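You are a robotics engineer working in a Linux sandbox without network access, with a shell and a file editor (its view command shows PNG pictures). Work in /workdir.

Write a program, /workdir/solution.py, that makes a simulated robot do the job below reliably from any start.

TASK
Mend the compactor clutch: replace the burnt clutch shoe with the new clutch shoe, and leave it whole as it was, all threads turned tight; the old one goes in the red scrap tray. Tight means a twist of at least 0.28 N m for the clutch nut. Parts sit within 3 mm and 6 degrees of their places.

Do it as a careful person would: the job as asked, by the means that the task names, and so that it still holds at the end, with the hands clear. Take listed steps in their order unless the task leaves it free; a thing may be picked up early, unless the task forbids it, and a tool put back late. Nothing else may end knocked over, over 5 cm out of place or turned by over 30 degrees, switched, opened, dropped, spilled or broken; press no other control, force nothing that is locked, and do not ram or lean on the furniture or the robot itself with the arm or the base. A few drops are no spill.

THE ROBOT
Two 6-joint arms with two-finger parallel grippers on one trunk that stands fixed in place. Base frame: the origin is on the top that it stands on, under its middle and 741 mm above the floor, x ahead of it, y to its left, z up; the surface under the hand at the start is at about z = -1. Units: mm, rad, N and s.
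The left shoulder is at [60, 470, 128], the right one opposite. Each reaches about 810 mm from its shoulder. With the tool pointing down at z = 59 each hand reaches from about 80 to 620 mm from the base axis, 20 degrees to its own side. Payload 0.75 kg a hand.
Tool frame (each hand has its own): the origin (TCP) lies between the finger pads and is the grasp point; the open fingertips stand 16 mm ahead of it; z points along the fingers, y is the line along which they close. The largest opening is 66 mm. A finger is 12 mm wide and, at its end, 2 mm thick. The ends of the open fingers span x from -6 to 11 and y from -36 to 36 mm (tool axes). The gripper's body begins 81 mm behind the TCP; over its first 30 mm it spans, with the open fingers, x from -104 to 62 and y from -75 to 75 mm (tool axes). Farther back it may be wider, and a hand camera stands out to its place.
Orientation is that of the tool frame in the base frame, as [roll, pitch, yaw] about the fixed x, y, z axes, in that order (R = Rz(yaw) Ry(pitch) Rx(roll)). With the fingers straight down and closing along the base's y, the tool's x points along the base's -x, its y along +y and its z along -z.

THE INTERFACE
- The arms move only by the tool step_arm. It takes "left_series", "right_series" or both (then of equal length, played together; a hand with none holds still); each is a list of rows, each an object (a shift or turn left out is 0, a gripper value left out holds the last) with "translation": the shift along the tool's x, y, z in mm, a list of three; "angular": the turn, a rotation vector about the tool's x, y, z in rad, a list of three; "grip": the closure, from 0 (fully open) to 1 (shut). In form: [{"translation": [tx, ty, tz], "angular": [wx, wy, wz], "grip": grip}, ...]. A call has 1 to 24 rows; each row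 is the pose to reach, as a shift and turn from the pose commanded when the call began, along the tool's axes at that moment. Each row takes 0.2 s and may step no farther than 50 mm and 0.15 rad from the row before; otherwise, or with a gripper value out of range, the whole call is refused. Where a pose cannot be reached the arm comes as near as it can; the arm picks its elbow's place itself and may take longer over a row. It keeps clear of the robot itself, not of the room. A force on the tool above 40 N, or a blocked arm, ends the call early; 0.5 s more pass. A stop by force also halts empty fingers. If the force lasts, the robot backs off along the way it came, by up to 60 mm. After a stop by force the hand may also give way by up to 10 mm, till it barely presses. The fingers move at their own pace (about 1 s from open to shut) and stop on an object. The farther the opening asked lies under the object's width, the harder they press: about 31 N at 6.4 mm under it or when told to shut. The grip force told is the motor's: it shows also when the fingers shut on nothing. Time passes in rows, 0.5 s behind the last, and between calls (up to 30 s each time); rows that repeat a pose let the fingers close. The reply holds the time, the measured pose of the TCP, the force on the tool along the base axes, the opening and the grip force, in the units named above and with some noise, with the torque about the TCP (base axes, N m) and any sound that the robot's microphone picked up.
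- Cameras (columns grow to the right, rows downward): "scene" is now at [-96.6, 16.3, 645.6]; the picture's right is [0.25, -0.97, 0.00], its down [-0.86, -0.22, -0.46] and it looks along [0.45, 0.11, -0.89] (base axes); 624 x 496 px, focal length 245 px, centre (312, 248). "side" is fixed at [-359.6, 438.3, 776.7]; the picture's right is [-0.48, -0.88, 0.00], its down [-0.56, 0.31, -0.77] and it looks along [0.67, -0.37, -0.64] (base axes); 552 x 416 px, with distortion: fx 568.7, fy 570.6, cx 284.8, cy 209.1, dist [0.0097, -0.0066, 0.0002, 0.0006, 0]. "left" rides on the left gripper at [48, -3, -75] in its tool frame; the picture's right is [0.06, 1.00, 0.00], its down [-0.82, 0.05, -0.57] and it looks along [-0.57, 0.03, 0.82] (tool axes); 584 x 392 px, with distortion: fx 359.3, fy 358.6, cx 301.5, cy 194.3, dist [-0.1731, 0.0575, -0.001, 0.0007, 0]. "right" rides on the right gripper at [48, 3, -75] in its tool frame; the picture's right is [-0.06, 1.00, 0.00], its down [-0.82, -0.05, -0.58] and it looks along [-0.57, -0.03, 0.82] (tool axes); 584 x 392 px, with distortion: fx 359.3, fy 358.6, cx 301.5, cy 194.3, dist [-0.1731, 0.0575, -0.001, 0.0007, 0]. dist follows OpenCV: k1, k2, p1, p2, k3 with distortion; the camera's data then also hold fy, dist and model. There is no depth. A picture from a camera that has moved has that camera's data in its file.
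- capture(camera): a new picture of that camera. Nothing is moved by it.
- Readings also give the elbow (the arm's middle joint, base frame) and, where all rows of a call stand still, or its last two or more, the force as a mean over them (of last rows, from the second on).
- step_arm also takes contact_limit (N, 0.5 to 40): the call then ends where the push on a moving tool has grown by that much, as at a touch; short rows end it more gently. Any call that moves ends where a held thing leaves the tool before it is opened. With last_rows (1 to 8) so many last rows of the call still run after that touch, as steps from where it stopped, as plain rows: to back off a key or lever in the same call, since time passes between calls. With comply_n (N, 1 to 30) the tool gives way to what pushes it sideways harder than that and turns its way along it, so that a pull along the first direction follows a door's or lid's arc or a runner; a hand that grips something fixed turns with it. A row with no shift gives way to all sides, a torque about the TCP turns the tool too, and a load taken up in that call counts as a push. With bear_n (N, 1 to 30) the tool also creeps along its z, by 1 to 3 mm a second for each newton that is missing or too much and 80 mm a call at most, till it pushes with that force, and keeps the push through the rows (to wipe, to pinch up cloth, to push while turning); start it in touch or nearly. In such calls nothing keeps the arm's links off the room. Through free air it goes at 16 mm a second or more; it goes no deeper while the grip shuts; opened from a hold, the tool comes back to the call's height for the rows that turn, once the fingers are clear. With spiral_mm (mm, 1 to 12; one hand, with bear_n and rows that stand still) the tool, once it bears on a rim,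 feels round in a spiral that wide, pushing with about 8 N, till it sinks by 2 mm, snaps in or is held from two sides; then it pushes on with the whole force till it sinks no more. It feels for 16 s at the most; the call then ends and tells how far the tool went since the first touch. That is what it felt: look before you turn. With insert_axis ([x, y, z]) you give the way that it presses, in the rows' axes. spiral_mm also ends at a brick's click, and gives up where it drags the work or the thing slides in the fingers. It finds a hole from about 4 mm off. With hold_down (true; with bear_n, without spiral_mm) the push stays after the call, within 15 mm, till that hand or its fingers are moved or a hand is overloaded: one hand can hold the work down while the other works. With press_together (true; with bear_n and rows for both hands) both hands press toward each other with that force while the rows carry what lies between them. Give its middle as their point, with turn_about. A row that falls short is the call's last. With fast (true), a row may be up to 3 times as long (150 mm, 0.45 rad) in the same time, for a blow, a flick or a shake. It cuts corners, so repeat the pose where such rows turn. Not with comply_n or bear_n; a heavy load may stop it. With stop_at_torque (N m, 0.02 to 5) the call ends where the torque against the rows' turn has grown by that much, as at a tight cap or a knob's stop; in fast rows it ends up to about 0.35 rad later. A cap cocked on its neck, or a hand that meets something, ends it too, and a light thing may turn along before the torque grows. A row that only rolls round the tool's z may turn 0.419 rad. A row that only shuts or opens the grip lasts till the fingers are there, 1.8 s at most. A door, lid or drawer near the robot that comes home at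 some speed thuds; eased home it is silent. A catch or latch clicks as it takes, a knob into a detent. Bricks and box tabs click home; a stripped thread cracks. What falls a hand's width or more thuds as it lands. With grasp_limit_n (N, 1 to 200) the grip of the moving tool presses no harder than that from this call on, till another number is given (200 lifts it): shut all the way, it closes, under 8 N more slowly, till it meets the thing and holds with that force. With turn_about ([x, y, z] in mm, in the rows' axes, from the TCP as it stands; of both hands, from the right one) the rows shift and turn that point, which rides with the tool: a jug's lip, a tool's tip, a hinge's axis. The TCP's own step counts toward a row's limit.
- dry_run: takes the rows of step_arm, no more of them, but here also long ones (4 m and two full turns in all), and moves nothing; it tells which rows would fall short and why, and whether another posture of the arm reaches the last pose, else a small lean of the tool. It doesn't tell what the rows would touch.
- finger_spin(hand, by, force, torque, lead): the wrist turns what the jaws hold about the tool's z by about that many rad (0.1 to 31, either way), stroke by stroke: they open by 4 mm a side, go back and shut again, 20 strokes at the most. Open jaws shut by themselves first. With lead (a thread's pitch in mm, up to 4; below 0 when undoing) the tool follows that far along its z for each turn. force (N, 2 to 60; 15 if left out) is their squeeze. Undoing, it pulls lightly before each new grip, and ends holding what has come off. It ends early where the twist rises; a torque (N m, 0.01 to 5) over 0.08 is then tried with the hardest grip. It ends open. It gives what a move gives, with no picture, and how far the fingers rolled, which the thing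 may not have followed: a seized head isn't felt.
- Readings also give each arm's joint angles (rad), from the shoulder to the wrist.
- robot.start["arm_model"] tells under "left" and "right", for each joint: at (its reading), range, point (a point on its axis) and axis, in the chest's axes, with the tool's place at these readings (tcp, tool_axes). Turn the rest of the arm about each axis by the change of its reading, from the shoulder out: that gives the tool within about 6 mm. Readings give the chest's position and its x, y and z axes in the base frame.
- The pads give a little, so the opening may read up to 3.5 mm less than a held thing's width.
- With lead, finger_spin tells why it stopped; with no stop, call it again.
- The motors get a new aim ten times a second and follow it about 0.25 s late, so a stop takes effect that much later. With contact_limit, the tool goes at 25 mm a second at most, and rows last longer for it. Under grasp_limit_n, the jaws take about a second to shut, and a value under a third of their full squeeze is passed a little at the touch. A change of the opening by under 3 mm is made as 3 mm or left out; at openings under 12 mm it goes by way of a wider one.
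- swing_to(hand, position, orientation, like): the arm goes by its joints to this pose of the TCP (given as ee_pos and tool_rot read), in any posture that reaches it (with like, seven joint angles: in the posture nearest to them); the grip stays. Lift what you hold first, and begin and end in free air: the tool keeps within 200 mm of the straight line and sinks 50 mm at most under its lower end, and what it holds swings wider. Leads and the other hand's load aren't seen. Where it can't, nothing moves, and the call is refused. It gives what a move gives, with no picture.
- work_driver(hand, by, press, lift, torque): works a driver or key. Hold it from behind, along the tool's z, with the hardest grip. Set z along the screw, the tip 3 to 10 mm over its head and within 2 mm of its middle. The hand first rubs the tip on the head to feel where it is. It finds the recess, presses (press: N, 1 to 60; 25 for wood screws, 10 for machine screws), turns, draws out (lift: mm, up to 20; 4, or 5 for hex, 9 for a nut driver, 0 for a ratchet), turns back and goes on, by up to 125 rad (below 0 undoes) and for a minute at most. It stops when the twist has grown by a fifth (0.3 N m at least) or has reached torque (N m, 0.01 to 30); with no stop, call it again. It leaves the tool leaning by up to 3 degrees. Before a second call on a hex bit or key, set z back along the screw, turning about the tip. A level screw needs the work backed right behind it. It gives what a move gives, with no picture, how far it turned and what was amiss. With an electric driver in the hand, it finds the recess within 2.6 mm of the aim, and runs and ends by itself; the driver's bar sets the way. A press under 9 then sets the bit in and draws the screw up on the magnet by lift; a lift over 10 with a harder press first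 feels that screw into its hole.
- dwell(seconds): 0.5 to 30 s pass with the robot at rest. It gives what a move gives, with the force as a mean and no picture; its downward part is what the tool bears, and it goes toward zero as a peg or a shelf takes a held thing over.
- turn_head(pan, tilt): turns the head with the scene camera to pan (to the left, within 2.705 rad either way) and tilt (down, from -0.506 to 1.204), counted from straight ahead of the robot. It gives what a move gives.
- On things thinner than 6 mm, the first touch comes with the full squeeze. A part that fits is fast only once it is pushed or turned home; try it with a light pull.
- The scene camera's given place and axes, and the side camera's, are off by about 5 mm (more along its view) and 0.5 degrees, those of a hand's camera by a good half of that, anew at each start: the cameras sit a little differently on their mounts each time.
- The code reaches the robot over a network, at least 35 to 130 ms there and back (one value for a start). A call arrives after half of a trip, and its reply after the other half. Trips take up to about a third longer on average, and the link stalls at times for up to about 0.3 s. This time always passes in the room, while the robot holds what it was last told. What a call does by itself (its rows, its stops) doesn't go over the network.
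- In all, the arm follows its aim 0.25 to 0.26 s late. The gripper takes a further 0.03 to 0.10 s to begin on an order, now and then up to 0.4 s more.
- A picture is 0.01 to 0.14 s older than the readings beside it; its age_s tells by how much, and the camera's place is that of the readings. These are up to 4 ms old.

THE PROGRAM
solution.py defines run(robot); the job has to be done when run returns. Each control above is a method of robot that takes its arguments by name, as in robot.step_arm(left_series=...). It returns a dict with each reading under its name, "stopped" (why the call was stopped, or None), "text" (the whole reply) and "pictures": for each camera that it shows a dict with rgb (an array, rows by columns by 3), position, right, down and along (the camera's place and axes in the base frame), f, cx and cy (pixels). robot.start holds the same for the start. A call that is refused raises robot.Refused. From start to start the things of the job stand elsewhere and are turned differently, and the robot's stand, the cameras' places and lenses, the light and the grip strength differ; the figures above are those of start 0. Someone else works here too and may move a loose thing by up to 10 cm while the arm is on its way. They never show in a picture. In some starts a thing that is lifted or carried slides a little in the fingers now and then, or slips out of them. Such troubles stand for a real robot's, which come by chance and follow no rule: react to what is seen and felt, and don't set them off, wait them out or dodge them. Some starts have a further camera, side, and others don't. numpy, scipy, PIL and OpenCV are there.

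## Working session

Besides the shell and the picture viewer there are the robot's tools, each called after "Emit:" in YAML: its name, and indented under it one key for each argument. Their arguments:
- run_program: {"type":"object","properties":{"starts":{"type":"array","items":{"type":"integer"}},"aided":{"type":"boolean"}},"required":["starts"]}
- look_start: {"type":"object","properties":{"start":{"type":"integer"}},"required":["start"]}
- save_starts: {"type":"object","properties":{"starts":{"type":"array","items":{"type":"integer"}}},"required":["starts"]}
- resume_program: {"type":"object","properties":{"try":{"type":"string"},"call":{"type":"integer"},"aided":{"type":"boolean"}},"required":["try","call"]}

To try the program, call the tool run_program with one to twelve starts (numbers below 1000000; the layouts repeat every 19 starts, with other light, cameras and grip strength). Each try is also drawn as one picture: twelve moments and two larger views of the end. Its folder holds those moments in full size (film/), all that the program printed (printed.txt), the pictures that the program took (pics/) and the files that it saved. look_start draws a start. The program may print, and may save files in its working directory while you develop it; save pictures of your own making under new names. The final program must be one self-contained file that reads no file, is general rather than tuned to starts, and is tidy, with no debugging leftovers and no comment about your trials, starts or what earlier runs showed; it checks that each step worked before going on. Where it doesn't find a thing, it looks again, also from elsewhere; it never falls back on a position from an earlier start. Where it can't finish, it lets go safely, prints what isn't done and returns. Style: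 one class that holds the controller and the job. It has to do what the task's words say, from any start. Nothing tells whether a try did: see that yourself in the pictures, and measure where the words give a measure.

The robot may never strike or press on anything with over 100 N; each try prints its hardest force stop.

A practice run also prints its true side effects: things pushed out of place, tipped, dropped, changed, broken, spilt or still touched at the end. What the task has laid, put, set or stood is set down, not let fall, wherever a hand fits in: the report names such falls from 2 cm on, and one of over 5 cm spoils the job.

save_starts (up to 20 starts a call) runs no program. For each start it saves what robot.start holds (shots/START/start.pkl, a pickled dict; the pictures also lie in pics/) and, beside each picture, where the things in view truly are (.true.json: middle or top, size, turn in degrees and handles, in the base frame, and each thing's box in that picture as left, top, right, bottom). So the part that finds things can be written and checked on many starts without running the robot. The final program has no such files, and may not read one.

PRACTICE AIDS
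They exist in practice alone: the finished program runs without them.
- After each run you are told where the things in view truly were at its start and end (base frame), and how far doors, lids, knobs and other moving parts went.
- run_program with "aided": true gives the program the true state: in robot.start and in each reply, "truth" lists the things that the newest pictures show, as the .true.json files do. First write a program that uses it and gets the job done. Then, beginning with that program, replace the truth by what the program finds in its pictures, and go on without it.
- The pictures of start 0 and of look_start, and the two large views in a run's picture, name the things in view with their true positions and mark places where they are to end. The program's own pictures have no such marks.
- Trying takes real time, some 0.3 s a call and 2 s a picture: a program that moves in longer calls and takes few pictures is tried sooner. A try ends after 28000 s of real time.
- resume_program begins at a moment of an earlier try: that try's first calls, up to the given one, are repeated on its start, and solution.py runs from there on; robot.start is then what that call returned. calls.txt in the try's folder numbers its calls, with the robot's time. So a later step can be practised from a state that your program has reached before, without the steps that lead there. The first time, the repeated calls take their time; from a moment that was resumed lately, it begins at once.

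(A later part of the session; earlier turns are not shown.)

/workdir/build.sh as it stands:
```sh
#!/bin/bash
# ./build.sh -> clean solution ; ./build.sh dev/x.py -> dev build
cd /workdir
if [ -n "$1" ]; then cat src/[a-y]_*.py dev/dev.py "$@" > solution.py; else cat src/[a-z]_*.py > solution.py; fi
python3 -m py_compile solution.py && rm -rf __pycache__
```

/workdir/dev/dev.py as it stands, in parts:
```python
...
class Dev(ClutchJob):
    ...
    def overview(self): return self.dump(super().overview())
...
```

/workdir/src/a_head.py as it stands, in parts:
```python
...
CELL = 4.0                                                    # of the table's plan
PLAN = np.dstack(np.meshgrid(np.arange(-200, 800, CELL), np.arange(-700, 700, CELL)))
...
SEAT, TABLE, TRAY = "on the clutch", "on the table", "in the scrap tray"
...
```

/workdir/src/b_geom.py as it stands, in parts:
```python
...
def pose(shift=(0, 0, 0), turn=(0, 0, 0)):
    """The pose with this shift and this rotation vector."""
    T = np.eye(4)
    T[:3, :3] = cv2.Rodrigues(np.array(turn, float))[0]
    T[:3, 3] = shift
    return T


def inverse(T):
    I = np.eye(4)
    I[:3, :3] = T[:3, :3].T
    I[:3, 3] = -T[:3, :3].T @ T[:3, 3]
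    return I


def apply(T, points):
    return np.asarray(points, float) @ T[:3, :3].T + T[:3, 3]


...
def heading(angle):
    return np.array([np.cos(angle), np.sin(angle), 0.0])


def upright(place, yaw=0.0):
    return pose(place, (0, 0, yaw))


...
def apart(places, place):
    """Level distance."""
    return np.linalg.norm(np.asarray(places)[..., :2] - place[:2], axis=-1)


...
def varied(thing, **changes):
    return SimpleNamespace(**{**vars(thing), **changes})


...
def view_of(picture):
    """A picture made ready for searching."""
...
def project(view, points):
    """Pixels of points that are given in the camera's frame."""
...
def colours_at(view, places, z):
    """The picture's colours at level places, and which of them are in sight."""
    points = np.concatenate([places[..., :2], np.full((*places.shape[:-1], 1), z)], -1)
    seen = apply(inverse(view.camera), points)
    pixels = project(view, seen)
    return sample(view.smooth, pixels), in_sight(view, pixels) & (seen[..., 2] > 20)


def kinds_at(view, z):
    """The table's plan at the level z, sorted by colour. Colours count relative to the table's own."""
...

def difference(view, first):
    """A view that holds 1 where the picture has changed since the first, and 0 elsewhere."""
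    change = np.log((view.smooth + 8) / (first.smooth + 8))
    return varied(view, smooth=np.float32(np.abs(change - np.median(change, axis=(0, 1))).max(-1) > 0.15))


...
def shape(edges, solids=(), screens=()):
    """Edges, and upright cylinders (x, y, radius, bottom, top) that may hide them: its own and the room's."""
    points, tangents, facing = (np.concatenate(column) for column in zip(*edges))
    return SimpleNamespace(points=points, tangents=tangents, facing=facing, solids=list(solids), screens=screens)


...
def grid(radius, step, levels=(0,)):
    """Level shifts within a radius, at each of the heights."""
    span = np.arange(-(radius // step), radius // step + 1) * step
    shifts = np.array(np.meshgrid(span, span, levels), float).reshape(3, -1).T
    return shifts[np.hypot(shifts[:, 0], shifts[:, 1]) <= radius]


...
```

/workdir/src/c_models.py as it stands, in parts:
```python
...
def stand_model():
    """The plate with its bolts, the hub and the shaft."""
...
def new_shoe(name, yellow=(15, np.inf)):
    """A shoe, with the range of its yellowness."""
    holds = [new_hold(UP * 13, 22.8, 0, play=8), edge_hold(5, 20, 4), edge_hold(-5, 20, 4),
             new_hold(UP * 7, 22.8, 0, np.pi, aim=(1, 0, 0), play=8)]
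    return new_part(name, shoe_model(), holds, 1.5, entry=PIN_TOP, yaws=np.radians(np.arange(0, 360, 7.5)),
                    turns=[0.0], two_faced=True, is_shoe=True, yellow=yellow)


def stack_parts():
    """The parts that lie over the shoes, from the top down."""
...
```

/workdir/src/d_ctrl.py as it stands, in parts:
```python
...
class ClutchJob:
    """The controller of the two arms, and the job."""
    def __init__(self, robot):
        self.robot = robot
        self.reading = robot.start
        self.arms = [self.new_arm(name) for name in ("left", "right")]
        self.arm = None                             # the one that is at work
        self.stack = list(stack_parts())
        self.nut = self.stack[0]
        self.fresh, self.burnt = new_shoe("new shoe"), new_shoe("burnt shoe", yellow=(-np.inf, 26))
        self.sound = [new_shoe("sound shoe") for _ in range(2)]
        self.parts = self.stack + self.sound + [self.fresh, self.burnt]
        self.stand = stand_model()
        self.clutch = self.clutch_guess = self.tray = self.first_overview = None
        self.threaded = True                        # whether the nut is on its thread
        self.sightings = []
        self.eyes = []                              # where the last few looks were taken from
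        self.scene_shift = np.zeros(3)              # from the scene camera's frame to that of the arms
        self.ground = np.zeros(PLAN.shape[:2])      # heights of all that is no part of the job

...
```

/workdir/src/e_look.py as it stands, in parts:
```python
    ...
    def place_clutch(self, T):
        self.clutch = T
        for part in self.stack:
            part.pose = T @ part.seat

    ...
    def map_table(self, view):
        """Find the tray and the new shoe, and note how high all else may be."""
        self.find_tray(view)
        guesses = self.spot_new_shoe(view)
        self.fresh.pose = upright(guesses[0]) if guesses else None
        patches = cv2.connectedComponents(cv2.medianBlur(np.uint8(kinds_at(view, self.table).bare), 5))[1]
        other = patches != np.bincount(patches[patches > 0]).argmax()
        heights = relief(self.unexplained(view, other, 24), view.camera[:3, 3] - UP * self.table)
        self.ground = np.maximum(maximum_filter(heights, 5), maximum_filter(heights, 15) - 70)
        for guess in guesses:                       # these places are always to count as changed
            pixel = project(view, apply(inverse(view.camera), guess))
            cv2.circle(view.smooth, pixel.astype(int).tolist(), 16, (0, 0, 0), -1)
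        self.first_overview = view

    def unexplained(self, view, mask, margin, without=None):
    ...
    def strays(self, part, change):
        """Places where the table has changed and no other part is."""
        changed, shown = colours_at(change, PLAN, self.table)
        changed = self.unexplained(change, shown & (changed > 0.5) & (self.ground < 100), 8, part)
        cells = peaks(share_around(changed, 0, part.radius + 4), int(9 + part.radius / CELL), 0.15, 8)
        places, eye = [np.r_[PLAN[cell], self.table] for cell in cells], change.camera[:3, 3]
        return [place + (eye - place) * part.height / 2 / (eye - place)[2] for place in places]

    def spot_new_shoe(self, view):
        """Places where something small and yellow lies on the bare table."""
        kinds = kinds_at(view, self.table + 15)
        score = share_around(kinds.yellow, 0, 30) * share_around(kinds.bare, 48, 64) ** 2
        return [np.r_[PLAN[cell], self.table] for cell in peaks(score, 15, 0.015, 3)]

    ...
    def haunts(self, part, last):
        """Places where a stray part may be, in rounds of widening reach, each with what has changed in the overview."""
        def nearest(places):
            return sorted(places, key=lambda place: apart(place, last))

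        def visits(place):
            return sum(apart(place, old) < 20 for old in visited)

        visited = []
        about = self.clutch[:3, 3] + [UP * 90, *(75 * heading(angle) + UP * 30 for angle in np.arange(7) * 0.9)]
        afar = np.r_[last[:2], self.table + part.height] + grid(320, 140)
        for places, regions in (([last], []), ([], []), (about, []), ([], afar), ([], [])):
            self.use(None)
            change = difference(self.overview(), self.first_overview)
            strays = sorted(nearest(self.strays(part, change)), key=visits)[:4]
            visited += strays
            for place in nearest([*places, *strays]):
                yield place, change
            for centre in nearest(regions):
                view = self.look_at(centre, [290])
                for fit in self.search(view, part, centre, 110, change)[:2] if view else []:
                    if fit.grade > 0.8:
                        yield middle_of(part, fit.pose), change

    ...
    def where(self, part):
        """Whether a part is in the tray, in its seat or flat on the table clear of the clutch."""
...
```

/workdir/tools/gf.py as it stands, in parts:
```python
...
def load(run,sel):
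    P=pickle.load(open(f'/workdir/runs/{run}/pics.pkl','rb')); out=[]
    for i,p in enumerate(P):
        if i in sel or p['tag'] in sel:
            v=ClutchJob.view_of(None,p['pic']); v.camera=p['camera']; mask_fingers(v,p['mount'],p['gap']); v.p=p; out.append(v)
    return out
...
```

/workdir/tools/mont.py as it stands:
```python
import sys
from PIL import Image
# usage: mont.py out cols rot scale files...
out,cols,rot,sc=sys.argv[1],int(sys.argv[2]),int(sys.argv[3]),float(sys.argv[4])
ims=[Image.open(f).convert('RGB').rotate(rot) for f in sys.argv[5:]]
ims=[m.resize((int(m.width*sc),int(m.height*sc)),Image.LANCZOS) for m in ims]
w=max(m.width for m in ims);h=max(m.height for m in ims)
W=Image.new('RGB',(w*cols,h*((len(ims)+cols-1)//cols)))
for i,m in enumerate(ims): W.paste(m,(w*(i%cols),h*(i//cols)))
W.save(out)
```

View /workdir/view/ends.png

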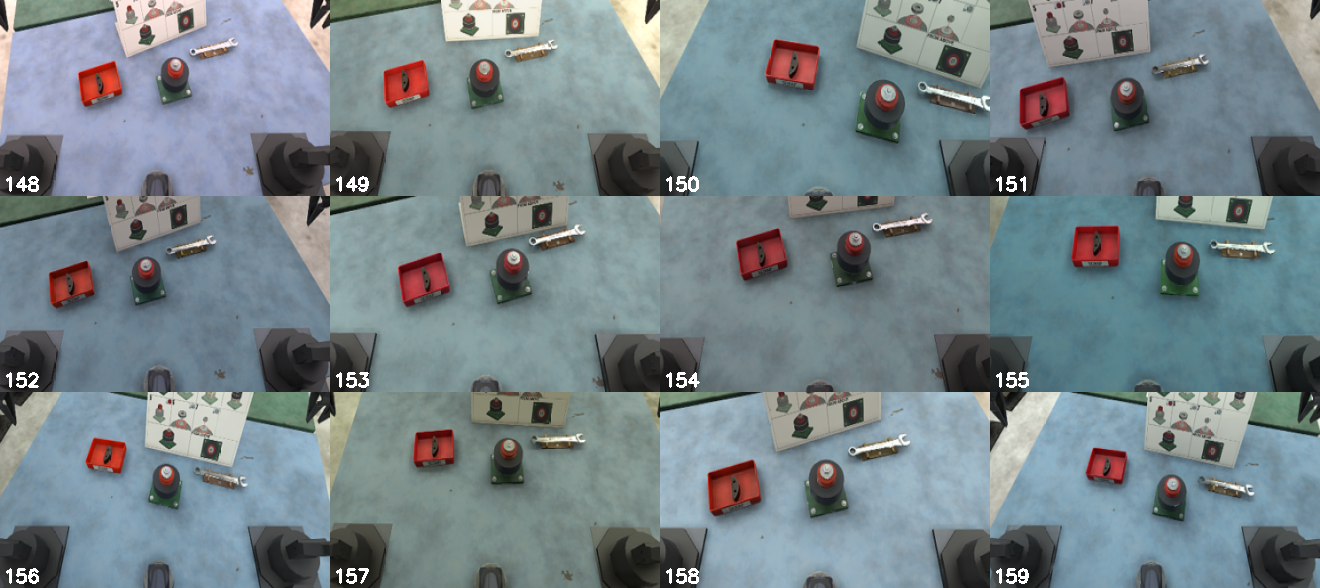

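View /workdir/view/b.png

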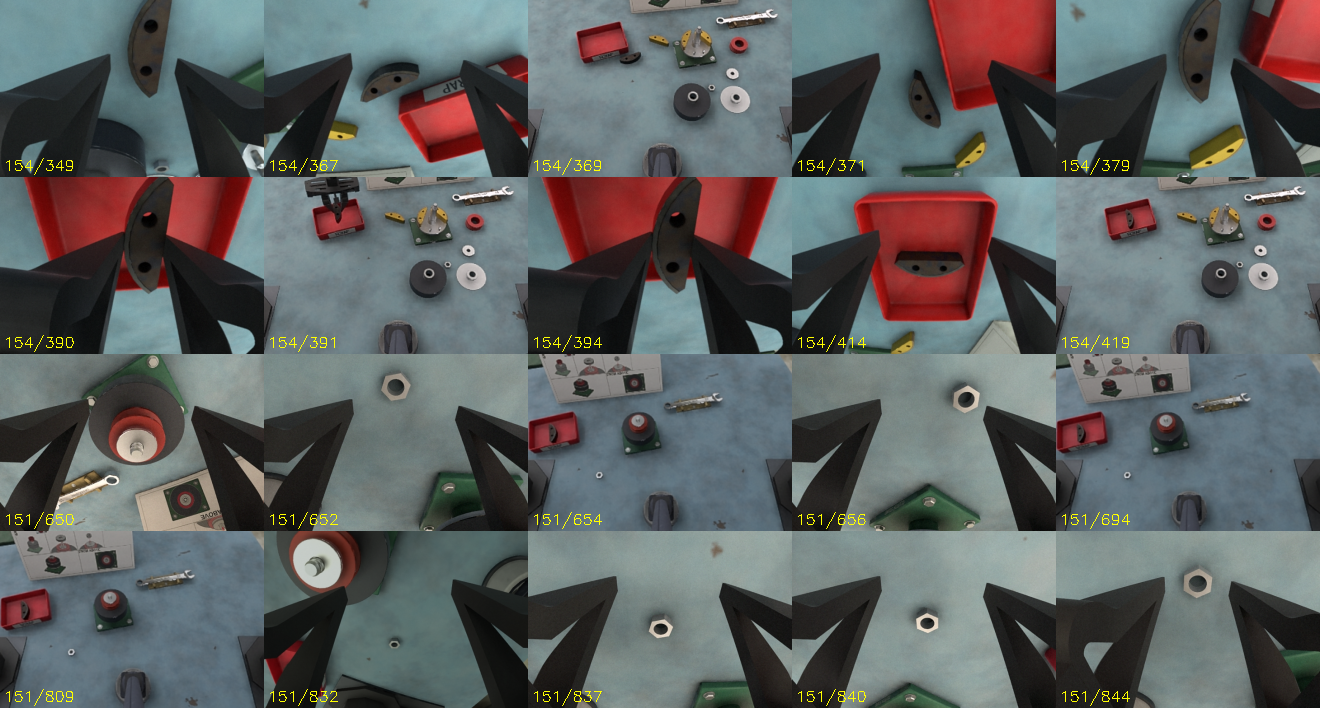

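```bash
cd /workdir && cat > tools/st151.py <<'E'
import sys,json,glob,cv2,numpy as np
exec(''.join(open(f).read() for f in sorted(glob.glob('/workdir/src/[a-z]_*.py'))))
def pic(f):
    d=json.load(open(f[:-4]+'.json')); d['rgb']=cv2.imread(f)[...,::-1]; return d
def job(run,clutch,yaw):
    fs=sorted(glob.glob(f'/workdir/runs/{run}/pics/*_scene.png'),key=lambda f:int(f.split('/')[-1].split('_')[0]))[1:]
    j=ClutchJob.__new__(ClutchJob); j.stack=list(stack_parts()); j.nut=j.stack[0]; j.fresh=new_shoe('n'); j.burnt=new_shoe('b'); j.parts=j.stack+[j.fresh,j.burnt]; j.stand=stand_model(); j.tray=None
    j.place_clutch(upright(clutch,np.radians(yaw))); v=view_of(pic(fs[0])); j.bare=kinds_at(v,j.table).bare; j.map_table(v); return j,fs
if __name__=='__main__':
    j,fs=job('055_start151',(252,72,-5),-78)
    f=[f for f in fs if '654' in f][0]; v=view_of(pic(f)); ch=difference(v,j.first_overview); j.fresh.pose=None
    print(np.round(j.strays(j.nut,ch)))
    col=colours_at(v,PLAN,j.table)[0][...,::-1]; c=colours_at(ch,PLAN,j.table)[0]
    g=lambda a: np.dstack([a]*3)
    cv2.imwrite('/workdir/view/a.png',np.hstack([col,g(j.bare*255.),g(j.ground),g(c*255)]))
E
python3 tools/st151.py
```

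```text
[[ 365. -103.   -0.]
 [ 412.  -91.   -0.]
 [ 345.  -56.   -0.]
 [  87.  -48.   -0.]
 [  71.    0.   -0.]
 [ 118.    0.   -0.]
 [ 392.  -44.   -0.]
 [ 106.  202.   -0.]][ WARN:0@0.817] global loadsave.cpp:1063 imwrite_ Unsupported depth image for selected encoder is fallbacked to CV_8U.
```

View /workdir/view/a.png

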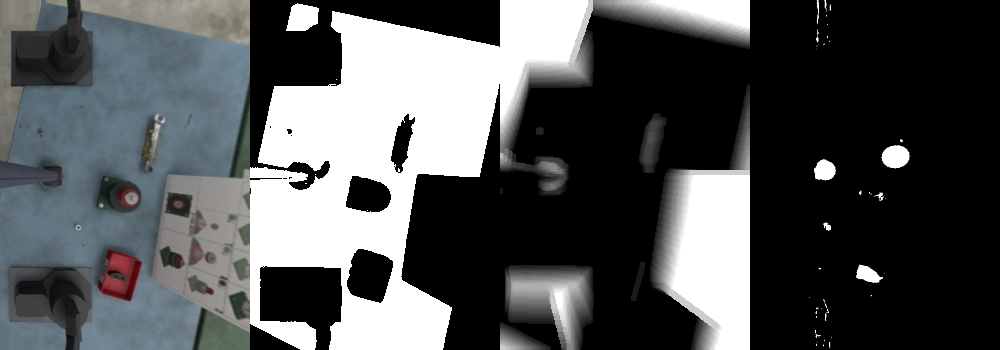

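```bash
cd /workdir && python3 - <<'E'
import glob
def S(a,b):
    fs=[f for f in glob.glob('src/*.py') if a in open(f).read()]; assert len(fs)==1,(a,fs)
    s=open(fs[0]).read(); assert s.count(a)==1; open(fs[0],'w').write(s.replace(a,b))
S('''def difference(view, first):
    """A view that holds 1 where the picture has changed since the first, and 0 elsewhere."""
    change = np.log((view.smooth + 8) / (first.smooth + 8))
    return varied(view, smooth=np.float32(np.abs(change - np.median(change, axis=(0, 1))).max(-1) > 0.15))
''','''def difference(view, first, places):
    """A view that holds 1 where the picture has changed since the first and about the places, and 0 elsewhere."""
    change = np.log((view.smooth + 8) / (first.smooth + 8))
    changed = np.float32(np.abs(change - np.median(change, axis=(0, 1))).max(-1) > 0.15)
    for place in places:
        cv2.circle(changed, project(view, apply(inverse(view.camera), place)).astype(int).tolist(), 16, 1, -1)
    return varied(view, smooth=changed)
''')
S('''        guesses = self.spot_new_shoe(view)
        self.fresh.pose = upright(guesses[0]) if guesses else None
''','''        self.first_overview, self.yellow_spots = view, self.spot_new_shoe(view)
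        self.fresh.pose = upright(self.yellow_spots[0]) if self.yellow_spots else None
''')
S('''        for guess in guesses:                       # these places are always to count as changed
            pixel = project(view, apply(inverse(view.camera), guess))
            cv2.circle(view.smooth, pixel.astype(int).tolist(), 16, (0, 0, 0), -1)
        self.first_overview = view
''','')
S('''        self.sightings = []
''','''        self.sightings = []
        self.yellow_spots = []                      # where the new shoe may lie in the first overview
''')
S('''difference(self.overview(), self.first_overview)''','''difference(self.overview(), self.first_overview, self.yellow_spots if part is self.fresh else [])''')
S('''int(9 + part.radius / CELL), 0.15, 8)''','''int(9 + part.radius / CELL), 0.15, 16)''')
E
cat tools/lib.py | head -30
cat > tools/st2.py <<'E'
import sys,json,glob,cv2,pickle,numpy as np
exec(''.join(open(f).read() for f in sorted(glob.glob('/workdir/src/[a-z]_*.py'))))
from collections import Counter
def load(f):
    d=pickle.load(open(f,'rb'))
    if 'q' in d: return None
    im=cv2.imdecode(d['png'],1)[...,::-1]; clear=np.zeros(im.shape[:2],np.uint8); clear[4:-4,4:-4]=1
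    return SimpleNamespace(**d,smooth=cv2.GaussianBlur(np.float32(im),(0,0),.7),clear=clear)
rank={}; cnt=Counter(); rng=np.random.default_rng(0)
for run in sorted(glob.glob('/workdir/runs/04[678]_*')):
    V=[v for v in map(load,sorted(glob.glob(run+'/p/0*.pkl'))) if v]
    if len(V)<3: continue
    j=ClutchJob.__new__(ClutchJob); j.stack=list(stack_parts()); j.nut=j.stack[0]; j.fresh=new_shoe('new'); j.burnt=new_shoe('burnt'); j.parts=j.stack+[new_shoe('s'),new_shoe('s'),j.fresh,j.burnt]; j.stand=stand_model(); j.tray=None
    V[0].camera=V[1].camera; j.place_clutch(V[1].clutch); j.map_table(V[0])
    for v in V[1:]:
        for p,T,s in zip(j.parts,v.poses,v.seats): p.pose,p.seat=T,s
        j.tray=v.tray
        if difference(v,V[0],[]).smooth.mean()>0.035: continue   # an arm is in the picture
        for p in j.parts:
            if p.pose is None or j.where(p)!=TABLE: continue
            S=j.strays(p,difference(v,V[0],j.yellow_spots if p is j.fresh else [])); cnt[len(S)]+=1
            last=p.pose[:3,3]+100*heading(rng.uniform(0,6.28)); S=sorted(S,key=lambda s:apart(s,last))
            r=[k for k,s in enumerate(S) if apart(s,p.pose[:3,3])<35]
            rank.setdefault(p.name,Counter())[r[0] if r else -1]+=1
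print(sorted(cnt.items())); [print(k,sorted(v.items())) for k,v in rank.items()]
E
python3 tools/st2.py; sed -i 's/difference(v,j.first_overview)/difference(v,j.first_overview,[])/' tools/st151.py; python3 tools/st151.py 2>/dev/null
```

```text
import pickle,glob,sys,time
exec(''.join(open(f).read() for f in sorted(glob.glob('/workdir/src/[a-y]_*.py'))))
np.set_printoptions(precision=2,suppress=True,linewidth=170)
def tile(ims,cols,fn='/workdir/view/a.png'):
    h=max(i.shape[0] for i in ims);w=max(i.shape[1] for i in ims)
    W=np.zeros((h*((len(ims)+cols-1)//cols),w*cols,3),np.uint8)
    for k,i in enumerate(ims): W[h*(k//cols):h*(k//cols)+i.shape[0],w*(k%cols):w*(k%cols)+i.shape[1]]=i
    cv2.imwrite(fn,W)
def job(s=0):
    return ClutchJob(SimpleNamespace(start=pickle.load(open(f'/workdir/shots/{s%19}/start.pkl','rb'))))
def loadv(run,call,j=None):
    d=pickle.load(open(glob.glob(f'/workdir/runs/{run}/p/{call:04d}.pkl')[0],'rb')); rgb=cv2.imdecode(d['png'],1)[...,::-1]
    v=SimpleNamespace(**d); v.rgb=rgb; v.smooth=cv2.GaussianBlur(np.float32(rgb),(0,0),.7); v.clear=np.zeros(rgb.shape[:2],np.uint8); v.clear[4:-4,4:-4]=1
    if 'mount' in d: mask_fingers(v,v.mount,v.gap)
    if j:
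        j.clutch,j.tray=v.clutch,v.tray
        for p,T,S in zip(j.parts,v.poses,v.seats): p.pose,p.seat=T,S
    return v
def draw(v,model,seen,sc=2.5,pad=25):
    P,uv,n=outline(v,model,seen); k=in_sight(v,uv); uv=uv[k]; off,f=nearest_edges(v,uv,n[k],2); ok=f&(abs(off)<.9)
    im=cv2.resize(np.ascontiguousarray(v.rgb[...,::-1]).astype(np.uint8),None,fx=sc,fy=sc,interpolation=cv2.INTER_CUBIC)
    for u,o in zip(uv,ok): cv2.circle(im,tuple(np.round(((u+.5)*sc-.5)*16).astype(int)),14,(0,255,0) if o else (255,0,255),-1,cv2.LINE_AA,4)
    if len(uv):
        lo=np.maximum(uv.min(0)*sc-pad,0).astype(int); hi=(uv.max(0)*sc+pad).astype(int); im=im[lo[1]:hi[1],lo[0]:hi[0]]
    return im[::-1,::-1]
def truth0(s):
    import json
    d=json.load(open(f'/workdir/shots/{s%19}/pics/000_scene.true.json')); L=d if isinstance(d,list) else [v for v in d.values() if isinstance(v,list)][0]
    return {o['name']:o for o in L}
def trace(run):
[[  87.  -48.   -0.]
 [  71.    0.   -0.]
 [ 106.  202.   -0.]
 [ 396. -147.   -0.]]Traceback (most recent call last):
  File "/workdir/tools/st2.py", line 20, in <module>
    if p.pose is None or j.where(p)!=TABLE: continue
                         ~~~~~~~^^^
  File "<string>", line 1433, in where
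AttributeError: 'ClutchJob' object has no attribute 'threaded'
```

```bash
cd /workdir && sed -i 's/j.tray=None/j.tray=None; j.threaded=False/' tools/st2.py && python3 tools/st2.py
```

```text
[(2, 1), (3, 2), (5, 1), (6, 1), (7, 1), (9, 1), (10, 1)]
nut [(0, 1), (4, 1)]
washer [(0, 1), (5, 1)]
sheave [(-1, 1), (1, 1)]
new [(0, 1), (1, 1)]
```

```bash
cd /workdir && python3 - <<'E'
s=open('tools/st2.py').read()
s=s.replace("04[678]_*')):","0[45][26789]_*')):\n    import re,os\n    if not os.path.exists(run+'/log.txt') or 'survey' not in open(run+'/log.txt').read(): continue\n    N={int(m[1]):m[2] for m in re.finditer(r'\\[(\\d+)\\] +strays (\\w+)',open(run+'/log.txt').read())}")
s=s.replace("return SimpleNamespace(**d,","return SimpleNamespace(**d,n=int(f[-8:-4]),")
s=s.replace("if difference(v,V[0],[]).smooth.mean()>0.035: continue   # an arm is in the picture","if v.n not in N: continue")
s=s.replace("if p.pose is None or","if p.name==N[v.n] or p.pose is None or")
open('tools/st2.py','w').write(s)
E
python3 tools/st2.py
```

```text
[(1, 14), (2, 20), (3, 44), (4, 72), (5, 111), (6, 102), (7, 105), (8, 77), (9, 62), (10, 49), (11, 47), (12, 43), (13, 29), (14, 29), (15, 24), (16, 86)]
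nut [(-1, 38), (0, 79), (1, 45), (2, 30), (3, 17), (4, 9), (5, 2)]
washer [(-1, 14), (0, 70), (1, 47), (2, 42), (3, 13), (4, 1)]
sheave [(-1, 3), (0, 72), (1, 52), (2, 25), (3, 8), (4, 1)]
drum [(-1, 27), (0, 15), (1, 54), (2, 35)]
cover [(0, 82), (1, 18), (2, 2), (3, 1)]
new [(0, 73), (1, 28), (2, 8), (3, 3)]
```

```bash
cd /workdir && sed "s#^exec(''.join(open(f).read() for f in sorted(glob.glob('/workdir/src/\[a-z\]_\*.py'))))#exec(''.join(open(f).read() for f in sorted(glob.glob('/workdir/src/[a-z]_*.py'))).replace('CELL), 0.15, 16)','CELL), %s, 16)'%sys.argv[1]))#" tools/st2.py > tools/st3.py; cat >> tools/st3.py <<'E'
E
sed -i "s/            rank.setdefault/            if not r and p.name in ('nut','washer'): miss[run[-12:],p.name]+=1\n            rank.setdefault/; s/^rank={}/miss=Counter(); rank={}/" tools/st3.py; echo "print(dict(miss))" >> tools/st3.py; for t in 0.15 0.07; do python3 tools/st3.py $t; done
```

```text
[(1, 14), (2, 20), (3, 44), (4, 72), (5, 111), (6, 102), (7, 105), (8, 77), (9, 62), (10, 49), (11, 47), (12, 43), (13, 29), (14, 29), (15, 24), (16, 86)]
nut [(-1, 38), (0, 79), (1, 45), (2, 30), (3, 17), (4, 9), (5, 2)]
washer [(-1, 14), (0, 70), (1, 47), (2, 42), (3, 13), (4, 1)]
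sheave [(-1, 3), (0, 72), (1, 52), (2, 25), (3, 8), (4, 1)]
drum [(-1, 27), (0, 15), (1, 54), (2, 35)]
cover [(0, 82), (1, 18), (2, 2), (3, 1)]
new [(0, 73), (1, 28), (2, 8), (3, 3)]
{('046_start109', 'washer'): 5, ('/049_start14', 'nut'): 4, ('/049_start16', 'washer'): 3, ('/049_start16', 'nut'): 14, ('/049_start18', 'washer'): 1, ('s/049_start2', 'nut'): 13, ('s/049_start2', 'washer'): 1, ('s/052_start1', 'washer'): 2, ('/052_start13', 'nut'): 1, ('s/052_start4', 'washer'): 2, ('s/052_start4', 'nut'): 5, ('s/052_start9', 'nut'): 1}
[(1, 1), (2, 7), (3, 7), (4, 22), (5, 20), (6, 28), (7, 55), (8, 78), (9, 85), (10, 68), (11, 80), (12, 73), (13, 50), (14, 58), (15, 44), (16, 238)]
nut [(-1, 38), (0, 74), (1, 46), (2, 31), (3, 20), (4, 9), (5, 2)]
washer [(-1, 13), (0, 64), (1, 32), (2, 52), (3, 20), (4, 5), (5, 1)]
sheave [(-1, 3), (0, 27), (1, 53), (2, 54), (3, 15), (4, 9)]
drum [(-1, 27), (0, 2), (1, 46), (2, 44), (3, 12)]
cover [(0, 50), (1, 38), (2, 13), (3, 2)]
new [(0, 42), (1, 47), (2, 16), (3, 6), (4, 1)]
{('046_start109', 'washer'): 5, ('/049_start14', 'nut'): 4, ('/049_start16', 'washer'): 3, ('/049_start16', 'nut'): 14, ('/049_start18', 'washer'): 1, ('s/049_start2', 'nut'): 13, ('s/049_start2', 'washer'): 1, ('s/052_start1', 'washer'): 1, ('/052_start13', 'nut'): 1, ('s/052_start4', 'washer'): 2, ('s/052_start4', 'nut'): 5, ('s/052_start9', 'nut'): 1}
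```

```bash
cd /workdir && python3 - <<'E'
import glob
def S(a,b):
    fs=[f for f in glob.glob('src/*.py') if a in open(f).read()]; assert len(fs)==1,(a,fs)
    s=open(fs[0]).read(); assert s.count(a)==1; open(fs[0],'w').write(s.replace(a,b))
S('''        afar = np.r_[last[:2], self.table + part.height] + grid(320, 140)
        for places, regions in (([last], []), ([], []),''','''        near, *afar = nearest(np.r_[last[:2], self.table + part.height] + grid(320, 140))
        for places, regions in (([last], [near]), ([], []),''')
S('''for centre in nearest(regions):''','''for centre in regions:''')
E
awk 'length>120' src/*.py; ./build.sh dev/juggle.py && cp -r src old/src_v056
```

```text
(no output)
```

Emit:
run_program:
  starts: [3,5,7,11,12,18]
  aided: true

```text
start 3: the program ran to its end; ended at 2907 s after 1485 calls; force stops 0; side effects: none; picture: runs/056_start3/film.png
truly, at the start (base frame, mm): clutch shoe middle [236.0, -73.0, 9.0], turned 154.0 degrees; clutch drum middle [336.0, -111.0, 78.0], turned -93.0 degrees; belt sheave middle [336.0, -111.0, 96.0], turned -93.0 degrees; cup washer middle [336.0, -111.0, 112.0], turned -93.0 degrees; clutch nut middle [336.0, -111.0, 123.0], turned 32.0 degrees; red scrap tray top [432.0, 184.0, 3.0], turned -89.0 degrees; scrap tray middle [432.0, 184.0, 17.0], turned -89.0 degrees; spanner middle [429.0, -342.0, 18.0], turned -93.0 degrees; leaflet middle [623.0, -250.0, 132.0], turned -96.0 degrees
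truly, at the end (base frame, mm): clutch shoe middle [298.0, -109.0, 55.0], turned 176.0 degrees; clutch shoe middle [354.0, -146.0, 55.0], turned -63.0 degrees; clutch shoe middle [357.0, -79.0, 55.0], turned 57.0 degrees; shoe cover middle [336.0, -111.0, 74.0], turned -62.0 degrees; clutch drum middle [336.0, -111.0, 78.0], turned -89.0 degrees; belt sheave middle [336.0, -111.0, 96.0], turned 142.0 degrees; cup washer middle [336.0, -111.0, 112.0], turned -4.0 degrees; clutch nut middle [336.0, -111.0, 121.0], turned 161.0 degrees; burnt clutch shoe middle [446.0, 181.0, 13.0], turned 90.0 degrees; red scrap tray top [433.0, 184.0, 3.0], turned -89.0 degrees; spanner middle [429.0, -342.0, 18.0], turned -93.0 degrees; scrap tray middle [433.0, 184.0, 17.0], turned -89.0 degrees; leaflet middle [623.0, -250.0, 132.0], turned -96.0 degrees

start 5: the program ran to its end; ended at 2175 s after 1160 calls; force stops 0; side effects: none; picture: runs/056_start5/film.png
truly, at the start (base frame, mm): clutch shoe middle [462.0, 39.0, 9.0], turned 75.0 degrees; clutch drum middle [361.0, -63.0, 78.0], turned -88.0 degrees; belt sheave middle [361.0, -63.0, 96.0], turned -88.0 degrees; cup washer middle [361.0, -63.0, 112.0], turned -88.0 degrees; clutch nut middle [361.0, -63.0, 123.0], turned 106.0 degrees; red scrap tray top [431.0, 239.0, 3.0], turned -84.0 degrees; spanner middle [473.0, -284.0, 18.0], turned -88.0 degrees; scrap tray middle [431.0, 239.0, 16.0], turned -84.0 degrees; leaflet middle [644.0, -123.0, 132.0], turned -93.0 degrees
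truly, at the end (base frame, mm): clutch shoe middle [322.0, -64.0, 55.0], turned -177.0 degrees; shoe cover middle [361.0, -63.0, 74.0], turned -110.0 degrees; clutch drum middle [361.0, -63.0, 78.0], turned -111.0 degrees; belt sheave middle [361.0, -63.0, 96.0], turned 52.0 degrees; cup washer middle [360.0, -63.0, 112.0], turned -66.0 degrees; clutch nut middle [361.0, -63.0, 121.0], turned -96.0 degrees; burnt clutch shoe middle [439.0, 237.0, 13.0], turned -80.0 degrees; red scrap tray top [431.0, 239.0, 3.0], turned -84.0 degrees; spanner middle [473.0, -284.0, 18.0], turned -88.0 degrees; scrap tray middle [431.0, 239.0, 16.0], turned -84.0 degrees

start 7: the program ran to its end; ended at 969 s after 327 calls; force stops 0; side effects: none; picture: runs/056_start7/film.png
truly, at the start (base frame, mm): clutch shoe middle [167.0, -228.0, 3.0], turned -109.0 degrees; clutch drum middle [251.0, -79.0, 72.0], turned -102.0 degrees; belt sheave middle [251.0, -79.0, 90.0], turned -102.0 degrees; cup washer middle [251.0, -79.0, 106.0], turned -102.0 degrees; clutch nut middle [251.0, -79.0, 118.0], turned 163.0 degrees; red scrap tray top [389.0, 199.0, -3.0], turned -98.0 degrees; leaflet middle [526.0, -191.0, 126.0], turned -102.0 degrees; spanner middle [309.0, -320.0, 12.0], turned -101.0 degrees; scrap tray middle [389.0, 199.0, 11.0], turned -98.0 degrees
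truly, at the end (base frame, mm): clutch shoe middle [167.0, -228.0, 3.0], turned -109.0 degrees; clutch drum middle [251.0, -79.0, 72.0], turned -102.0 degrees; belt sheave middle [251.0, -79.0, 90.0], turned -102.0 degrees; cup washer middle [-1759.0, -1198.0, -743.0], turned -98.0 degrees; clutch nut middle [-2.0, -331.0, -2.0], turned 129.0 degrees; red scrap tray top [389.0, 199.0, -3.0], turned -98.0 degrees; spanner middle [309.0, -320.0, 12.0], turned -101.0 degrees; scrap tray middle [389.0, 199.0, 11.0], turned -98.0 degrees; leaflet middle [526.0, -191.0, 126.0], turned -102.0 degrees
Stopped, as the washer was not found. Not done: take off the washer; take off the sheave; take off the drum; take off the cover; put the burnt shoe in the scrap tray; fit the new shoe; fit the cover; fit the drum; fit the sheave; fit the washer; screw the nut on and tighten it.

start 11: the program ran to its end; ended at 2312 s after 1217 calls; force stops 0; side effects: none; picture: runs/056_start11/film.png
truly, at the start (base frame, mm): clutch shoe middle [354.0, -232.0, 0.0], turned 166.0 degrees; clutch drum middle [310.0, -66.0, 69.0], turned -89.0 degrees; belt sheave middle [310.0, -66.0, 87.0], turned -89.0 degrees; cup washer middle [310.0, -66.0, 103.0], turned -89.0 degrees; clutch nut middle [310.0, -66.0, 115.0], turned -139.0 degrees; red scrap tray top [382.0, 236.0, -6.0], turned -85.0 degrees; spanner middle [420.0, -288.0, 9.0], turned -88.0 degrees; scrap tray middle [382.0, 236.0, 8.0], turned -85.0 degrees; leaflet middle [606.0, 15.0, 123.0], turned -88.0 degrees
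truly, at the end (base frame, mm): clutch shoe middle [271.0, -66.0, 46.0], turned -179.0 degrees; clutch drum middle [310.0, -65.0, 69.0], turned -83.0 degrees; belt sheave middle [309.0, -65.0, 87.0], turned 86.0 degrees; cup washer middle [309.0, -65.0, 103.0], turned -105.0 degrees; clutch nut middle [310.0, -66.0, 112.0], turned 53.0 degrees; burnt clutch shoe middle [382.0, 238.0, 4.0], turned -80.0 degrees; red scrap tray top [382.0, 236.0, -6.0], turned -85.0 degrees; spanner middle [420.0, -288.0, 9.0], turned -88.0 degrees; scrap tray middle [382.0, 236.0, 8.0], turned -85.0 degrees

start 12: the program ran to its end; ended at 2958 s after 1560 calls; force stops 0; side effects: none; picture: runs/056_start12/film.png
truly, at the start (base frame, mm): clutch shoe middle [134.0, -227.0, 4.0], turned 48.0 degrees; clutch drum middle [267.0, -47.0, 73.0], turned -105.0 degrees; belt sheave middle [267.0, -47.0, 91.0], turned -105.0 degrees; cup washer middle [267.0, -47.0, 107.0], turned -105.0 degrees; clutch nut middle [267.0, -47.0, 116.0], turned -105.0 degrees; red scrap tray top [420.0, 222.0, -2.0], turned -101.0 degrees; leaflet middle [488.0, -207.0, 127.0], turned -100.0 degrees; spanner middle [311.0, -292.0, 13.0], turned -104.0 degrees; scrap tray middle [420.0, 222.0, 11.0], turned -101.0 degrees
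truly, at the end (base frame, mm): clutch shoe middle [229.0, -37.0, 50.0], turned 165.0 degrees; clutch drum middle [267.0, -48.0, 73.0], turned 138.0 degrees; belt sheave middle [267.0, -47.0, 91.0], turned -35.0 degrees; cup washer middle [267.0, -47.0, 107.0], turned 68.0 degrees; clutch nut middle [267.0, -47.0, 116.0], turned -136.0 degrees; burnt clutch shoe middle [421.0, 220.0, 8.0], turned -100.0 degrees; red scrap tray top [420.0, 222.0, -2.0], turned -101.0 degrees; spanner middle [311.0, -292.0, 13.0], turned -104.0 degrees; leaflet middle [488.0, -207.0, 127.0], turned -100.0 degrees; scrap tray middle [420.0, 222.0, 11.0], turned -101.0 degrees

start 18: the program ran to its end; ended at 553 s after 336 calls; force stops 0; side effects: none; picture: runs/056_start18/film.png
truly, at the start (base frame, mm): clutch shoe middle [94.0, -22.0, 5.0], turned 29.0 degrees; clutch drum middle [252.0, 72.0, 74.0], turned -78.0 degrees; belt sheave middle [252.0, 72.0, 92.0], turned -78.0 degrees; cup washer middle [252.0, 72.0, 108.0], turned -78.0 degrees; clutch nut middle [252.0, 72.0, 120.0], turned -136.0 degrees; red scrap tray top [268.0, 382.0, -1.0], turned -74.0 degrees; scrap tray middle [268.0, 382.0, 12.0], turned -74.0 degrees; leaflet middle [529.0, 213.0, 127.0], turned -81.0 degrees
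truly, at the end (base frame, mm): clutch shoe middle [94.0, -22.0, 5.0], turned 29.0 degrees; clutch shoe middle [264.0, 108.0, 51.0], turned 72.0 degrees; clutch drum middle [252.0, 71.0, 74.0], turned -80.0 degrees; belt sheave middle [252.0, 71.0, 92.0], turned -80.0 degrees; cup washer middle [252.0, 71.0, 108.0], turned -80.0 degrees; clutch nut middle [230.0, 125.0, 12.0], turned 111.0 degrees; burnt clutch shoe middle [214.0, 64.0, 51.0], turned -168.0 degrees; red scrap tray top [268.0, 382.0, -1.0], turned -74.0 degrees; scrap tray middle [268.0, 382.0, 12.0], turned -74.0 degrees; leaflet middle [529.0, 213.0, 127.0], turned -81.0 degrees; spanner middle [401.0, -127.0, 14.0], turned -78.0 degrees
Stopped, as the nut is not on the table: something is in the way of the left hand. Not done: take off the nut; take off the washer; take off the sheave; take off the drum; take off the cover; put the burnt shoe in the scrap tray; fit the new shoe; fit the cover; fit the drum; fit the sheave; fit the washer; screw the nut on and tighten it.
```

```bash
cd /workdir && diff -rq src old/src_v056; ./build.sh; grep -E "DROP|FOUND|plan|TROUBLE|!!" runs/056_start18/log.txt | sed -E 's/ +/ /g; s/plan nut on the table .*-> /plan /; s/ on the table <.*//' | cut -c1-175 | head -48; grep -hE "FOUND" runs/056_start{3,5,11,12}/log.txt | grep -oE "calls [0-9]+" | awk '{print $2}' | sort -n | tr '\n' ' '
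```

```text
[34] plan (left grip(w19.1 back[-0. -0. 1.] rest0 c0.0)
[75] !! force [ 1.4 -3.3 -18.8]
[95] DROP nut | l [-55.4 38.1 121.2] t9.6 F[-0.6 2.8 -1. ] Tz0.03 gap17.8/33.3 part[-55. 40.8 103.8]
[97] TROUBLE in travel dropped on purpose | l [-55.3 38.1 121.2] t9.6 F[ 0.2 1.6 -0.7] Tz0.0 gap0.0/26.2
[110] FOUND nut calls 10 [-21. 54. 18.] t0 true t180 err 1.3
[111] plan (left grip(w19.1 back[0. 0.22 0.98] rest0 c1.1)
[119] TROUBLE in travel something is in the way of the left hand | l [-23.5 56.1 101.4] t12.3 F[-3.8 6.7 15.5] Tz-0.16 gap40.6/0.0
[124] plan (left grip(w19.1 back[-0. -0. 1.] rest0 c0.0)
[131] TROUBLE in travel something is in the way of the left hand | l [-21. 52.3 101. ] t0.8 F[-1.6 5.7 15.8] Tz0.11 gap40.6/0.0
[136] plan (left grip(w19.1 back[-0. -0.22 0.98] rest0 c1.1)
[143] TROUBLE in travel something is in the way of the left hand | l [-20.5 51.3 101.2] t12.5 F[-0.3 3.8 16.5] Tz-0.06 gap40.6/0.1
[148] plan (left grip(w19.1 back[-0. -0. 1.] rest0 c0.0)
[159] !! force [-3.6 6.9 22.2]
[159] TROUBLE in travel something is in the way of the left hand | l [-22.3 52.4 101.2] t0.7 F[-3.6 6.9 22.2] Tz0.12 gap40.2/0.1
[165] plan (left grip(w19.1 back[0. 0.22 0.98] rest0 c1.1)
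[173] !! force [-5.7 10.1 18.2]
[173] TROUBLE in travel something is in the way of the left hand | l [-24.2 55.9 101.4] t12.6 F[-5.7 10.1 18.2] Tz-0.21 gap40.2/0.0
[178] plan (left grip(w19.1 back[-0. -0. 1.] rest0 c0.0)
[188] TROUBLE in travel something is in the way of the left hand | l [-22.3 53.1 101.5] t0.9 F[-3.1 4.8 16.5] Tz-0.1 gap40.6/0.0
[194] plan (left grip(w19.1 back[-0. -0. 1.] rest0 c0.0)
[201] TROUBLE in travel something is in the way of the left hand | l [-21.6 52.9 101.1] t0.3 F[-3. 3.3 15.6] Tz0.07 gap40.6/0.1
[206] plan (left grip(w19.1 back[0.37 0.21 0.9 ] rest0 c2.1)
[214] !! force [-4. 9.6 15.5]
[214] TROUBLE in travel something is in the way of the left hand | l [-19.5 56.7 102.8] t25.8 F[-4. 9.6 15.5] Tz0.23 gap40.2/0.0
[220] plan (left grip(w19.1 back[-0. -0. 1.] rest0 c0.0)
[233] TROUBLE in travel something is in the way of the left hand | l [-21.3 53.5 106.7] t0.3 F[-2.5 6.4 15.9] Tz-0.03 gap39.9/0.1
[239] plan (left grip(w19.1 back[-0. -0.22 0.98] rest0 c1.1)
[247] TROUBLE in travel something is in the way of the left hand | l [-22. 51.5 101.3] t12.6 F[-2.5 3.7 17. ] Tz-0.1 gap40.6/0.2
[252] plan (left grip(w19.1 back[0.37 0.21 0.9 ] rest0 c2.1)
[266] TROUBLE in travel something is in the way of the left hand | l [-19.8 54.9 100.4] t26.3 F[-3. 6.3 16.1] Tz0.12 gap40.2/0.1
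[272] plan (left grip(w19.1 back[-0. -0. 1.] rest0 c0.0)
[284] TROUBLE in travel something is in the way of the left hand | l [-22.9 50.6 110.8] t0.9 F[-2.9 4.8 15. ] Tz-0.01 gap39.9/0.1
[290] plan (left grip(w19.1 back[0. 0.43 0.9 ] rest0 c2.1)
[301] !! force [-6.5 9.8 21.3]
[301] TROUBLE in travel something is in the way of the left hand | l [-24.4 53.9 101. ] t26.9 F[-6.5 9.8 21.3] Tz-0.25 gap40.6/0.0
[306] plan (left grip(w19.1 back[-0. -0. 1.] rest0 c0.0)
[317] !! force [-3.3 7.5 21.1]
[317] TROUBLE in travel something is in the way of the left hand | l [-20.9 52.2 101.2] t0.8 F[-3.3 7.5 21.1] Tz0.12 gap40.2/0.1
[323] plan (left grip(w19.1 back[0. 0.22 0.98] rest0 c1.1)
[331] !! force [-4.7 6.5 18.2]
[331] TROUBLE in travel something is in the way of the left hand | l [-24.6 56.5 101.7] t12.9 F[-4.7 6.5 18.2] Tz-0.22 gap40.6/0.1
7 8 8 8 9 9 9 9 9 9 9 9 10 10 10 10 10 10 10 10 10 10 10 10 10 10 10 10 10 10 10 10 10 10 11 11 11 11 11 11 11 11 11 11 11 11 11 11 12 12 12 12 12 12 12 12 12 12 12 12 13 13 13 14 14 14 14 14 14 15 15 15 15 15 15 15 16 16 19 20 21 23 29 32 38 45 
```

```bash
cd /workdir && F=($(ls runs/056_start18/pics/*_left.png | tail -12)); python3 tools/mont.py view/a.png 4 180 0.5 ${F[@]:4:8}
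```

```text
(no output)
```

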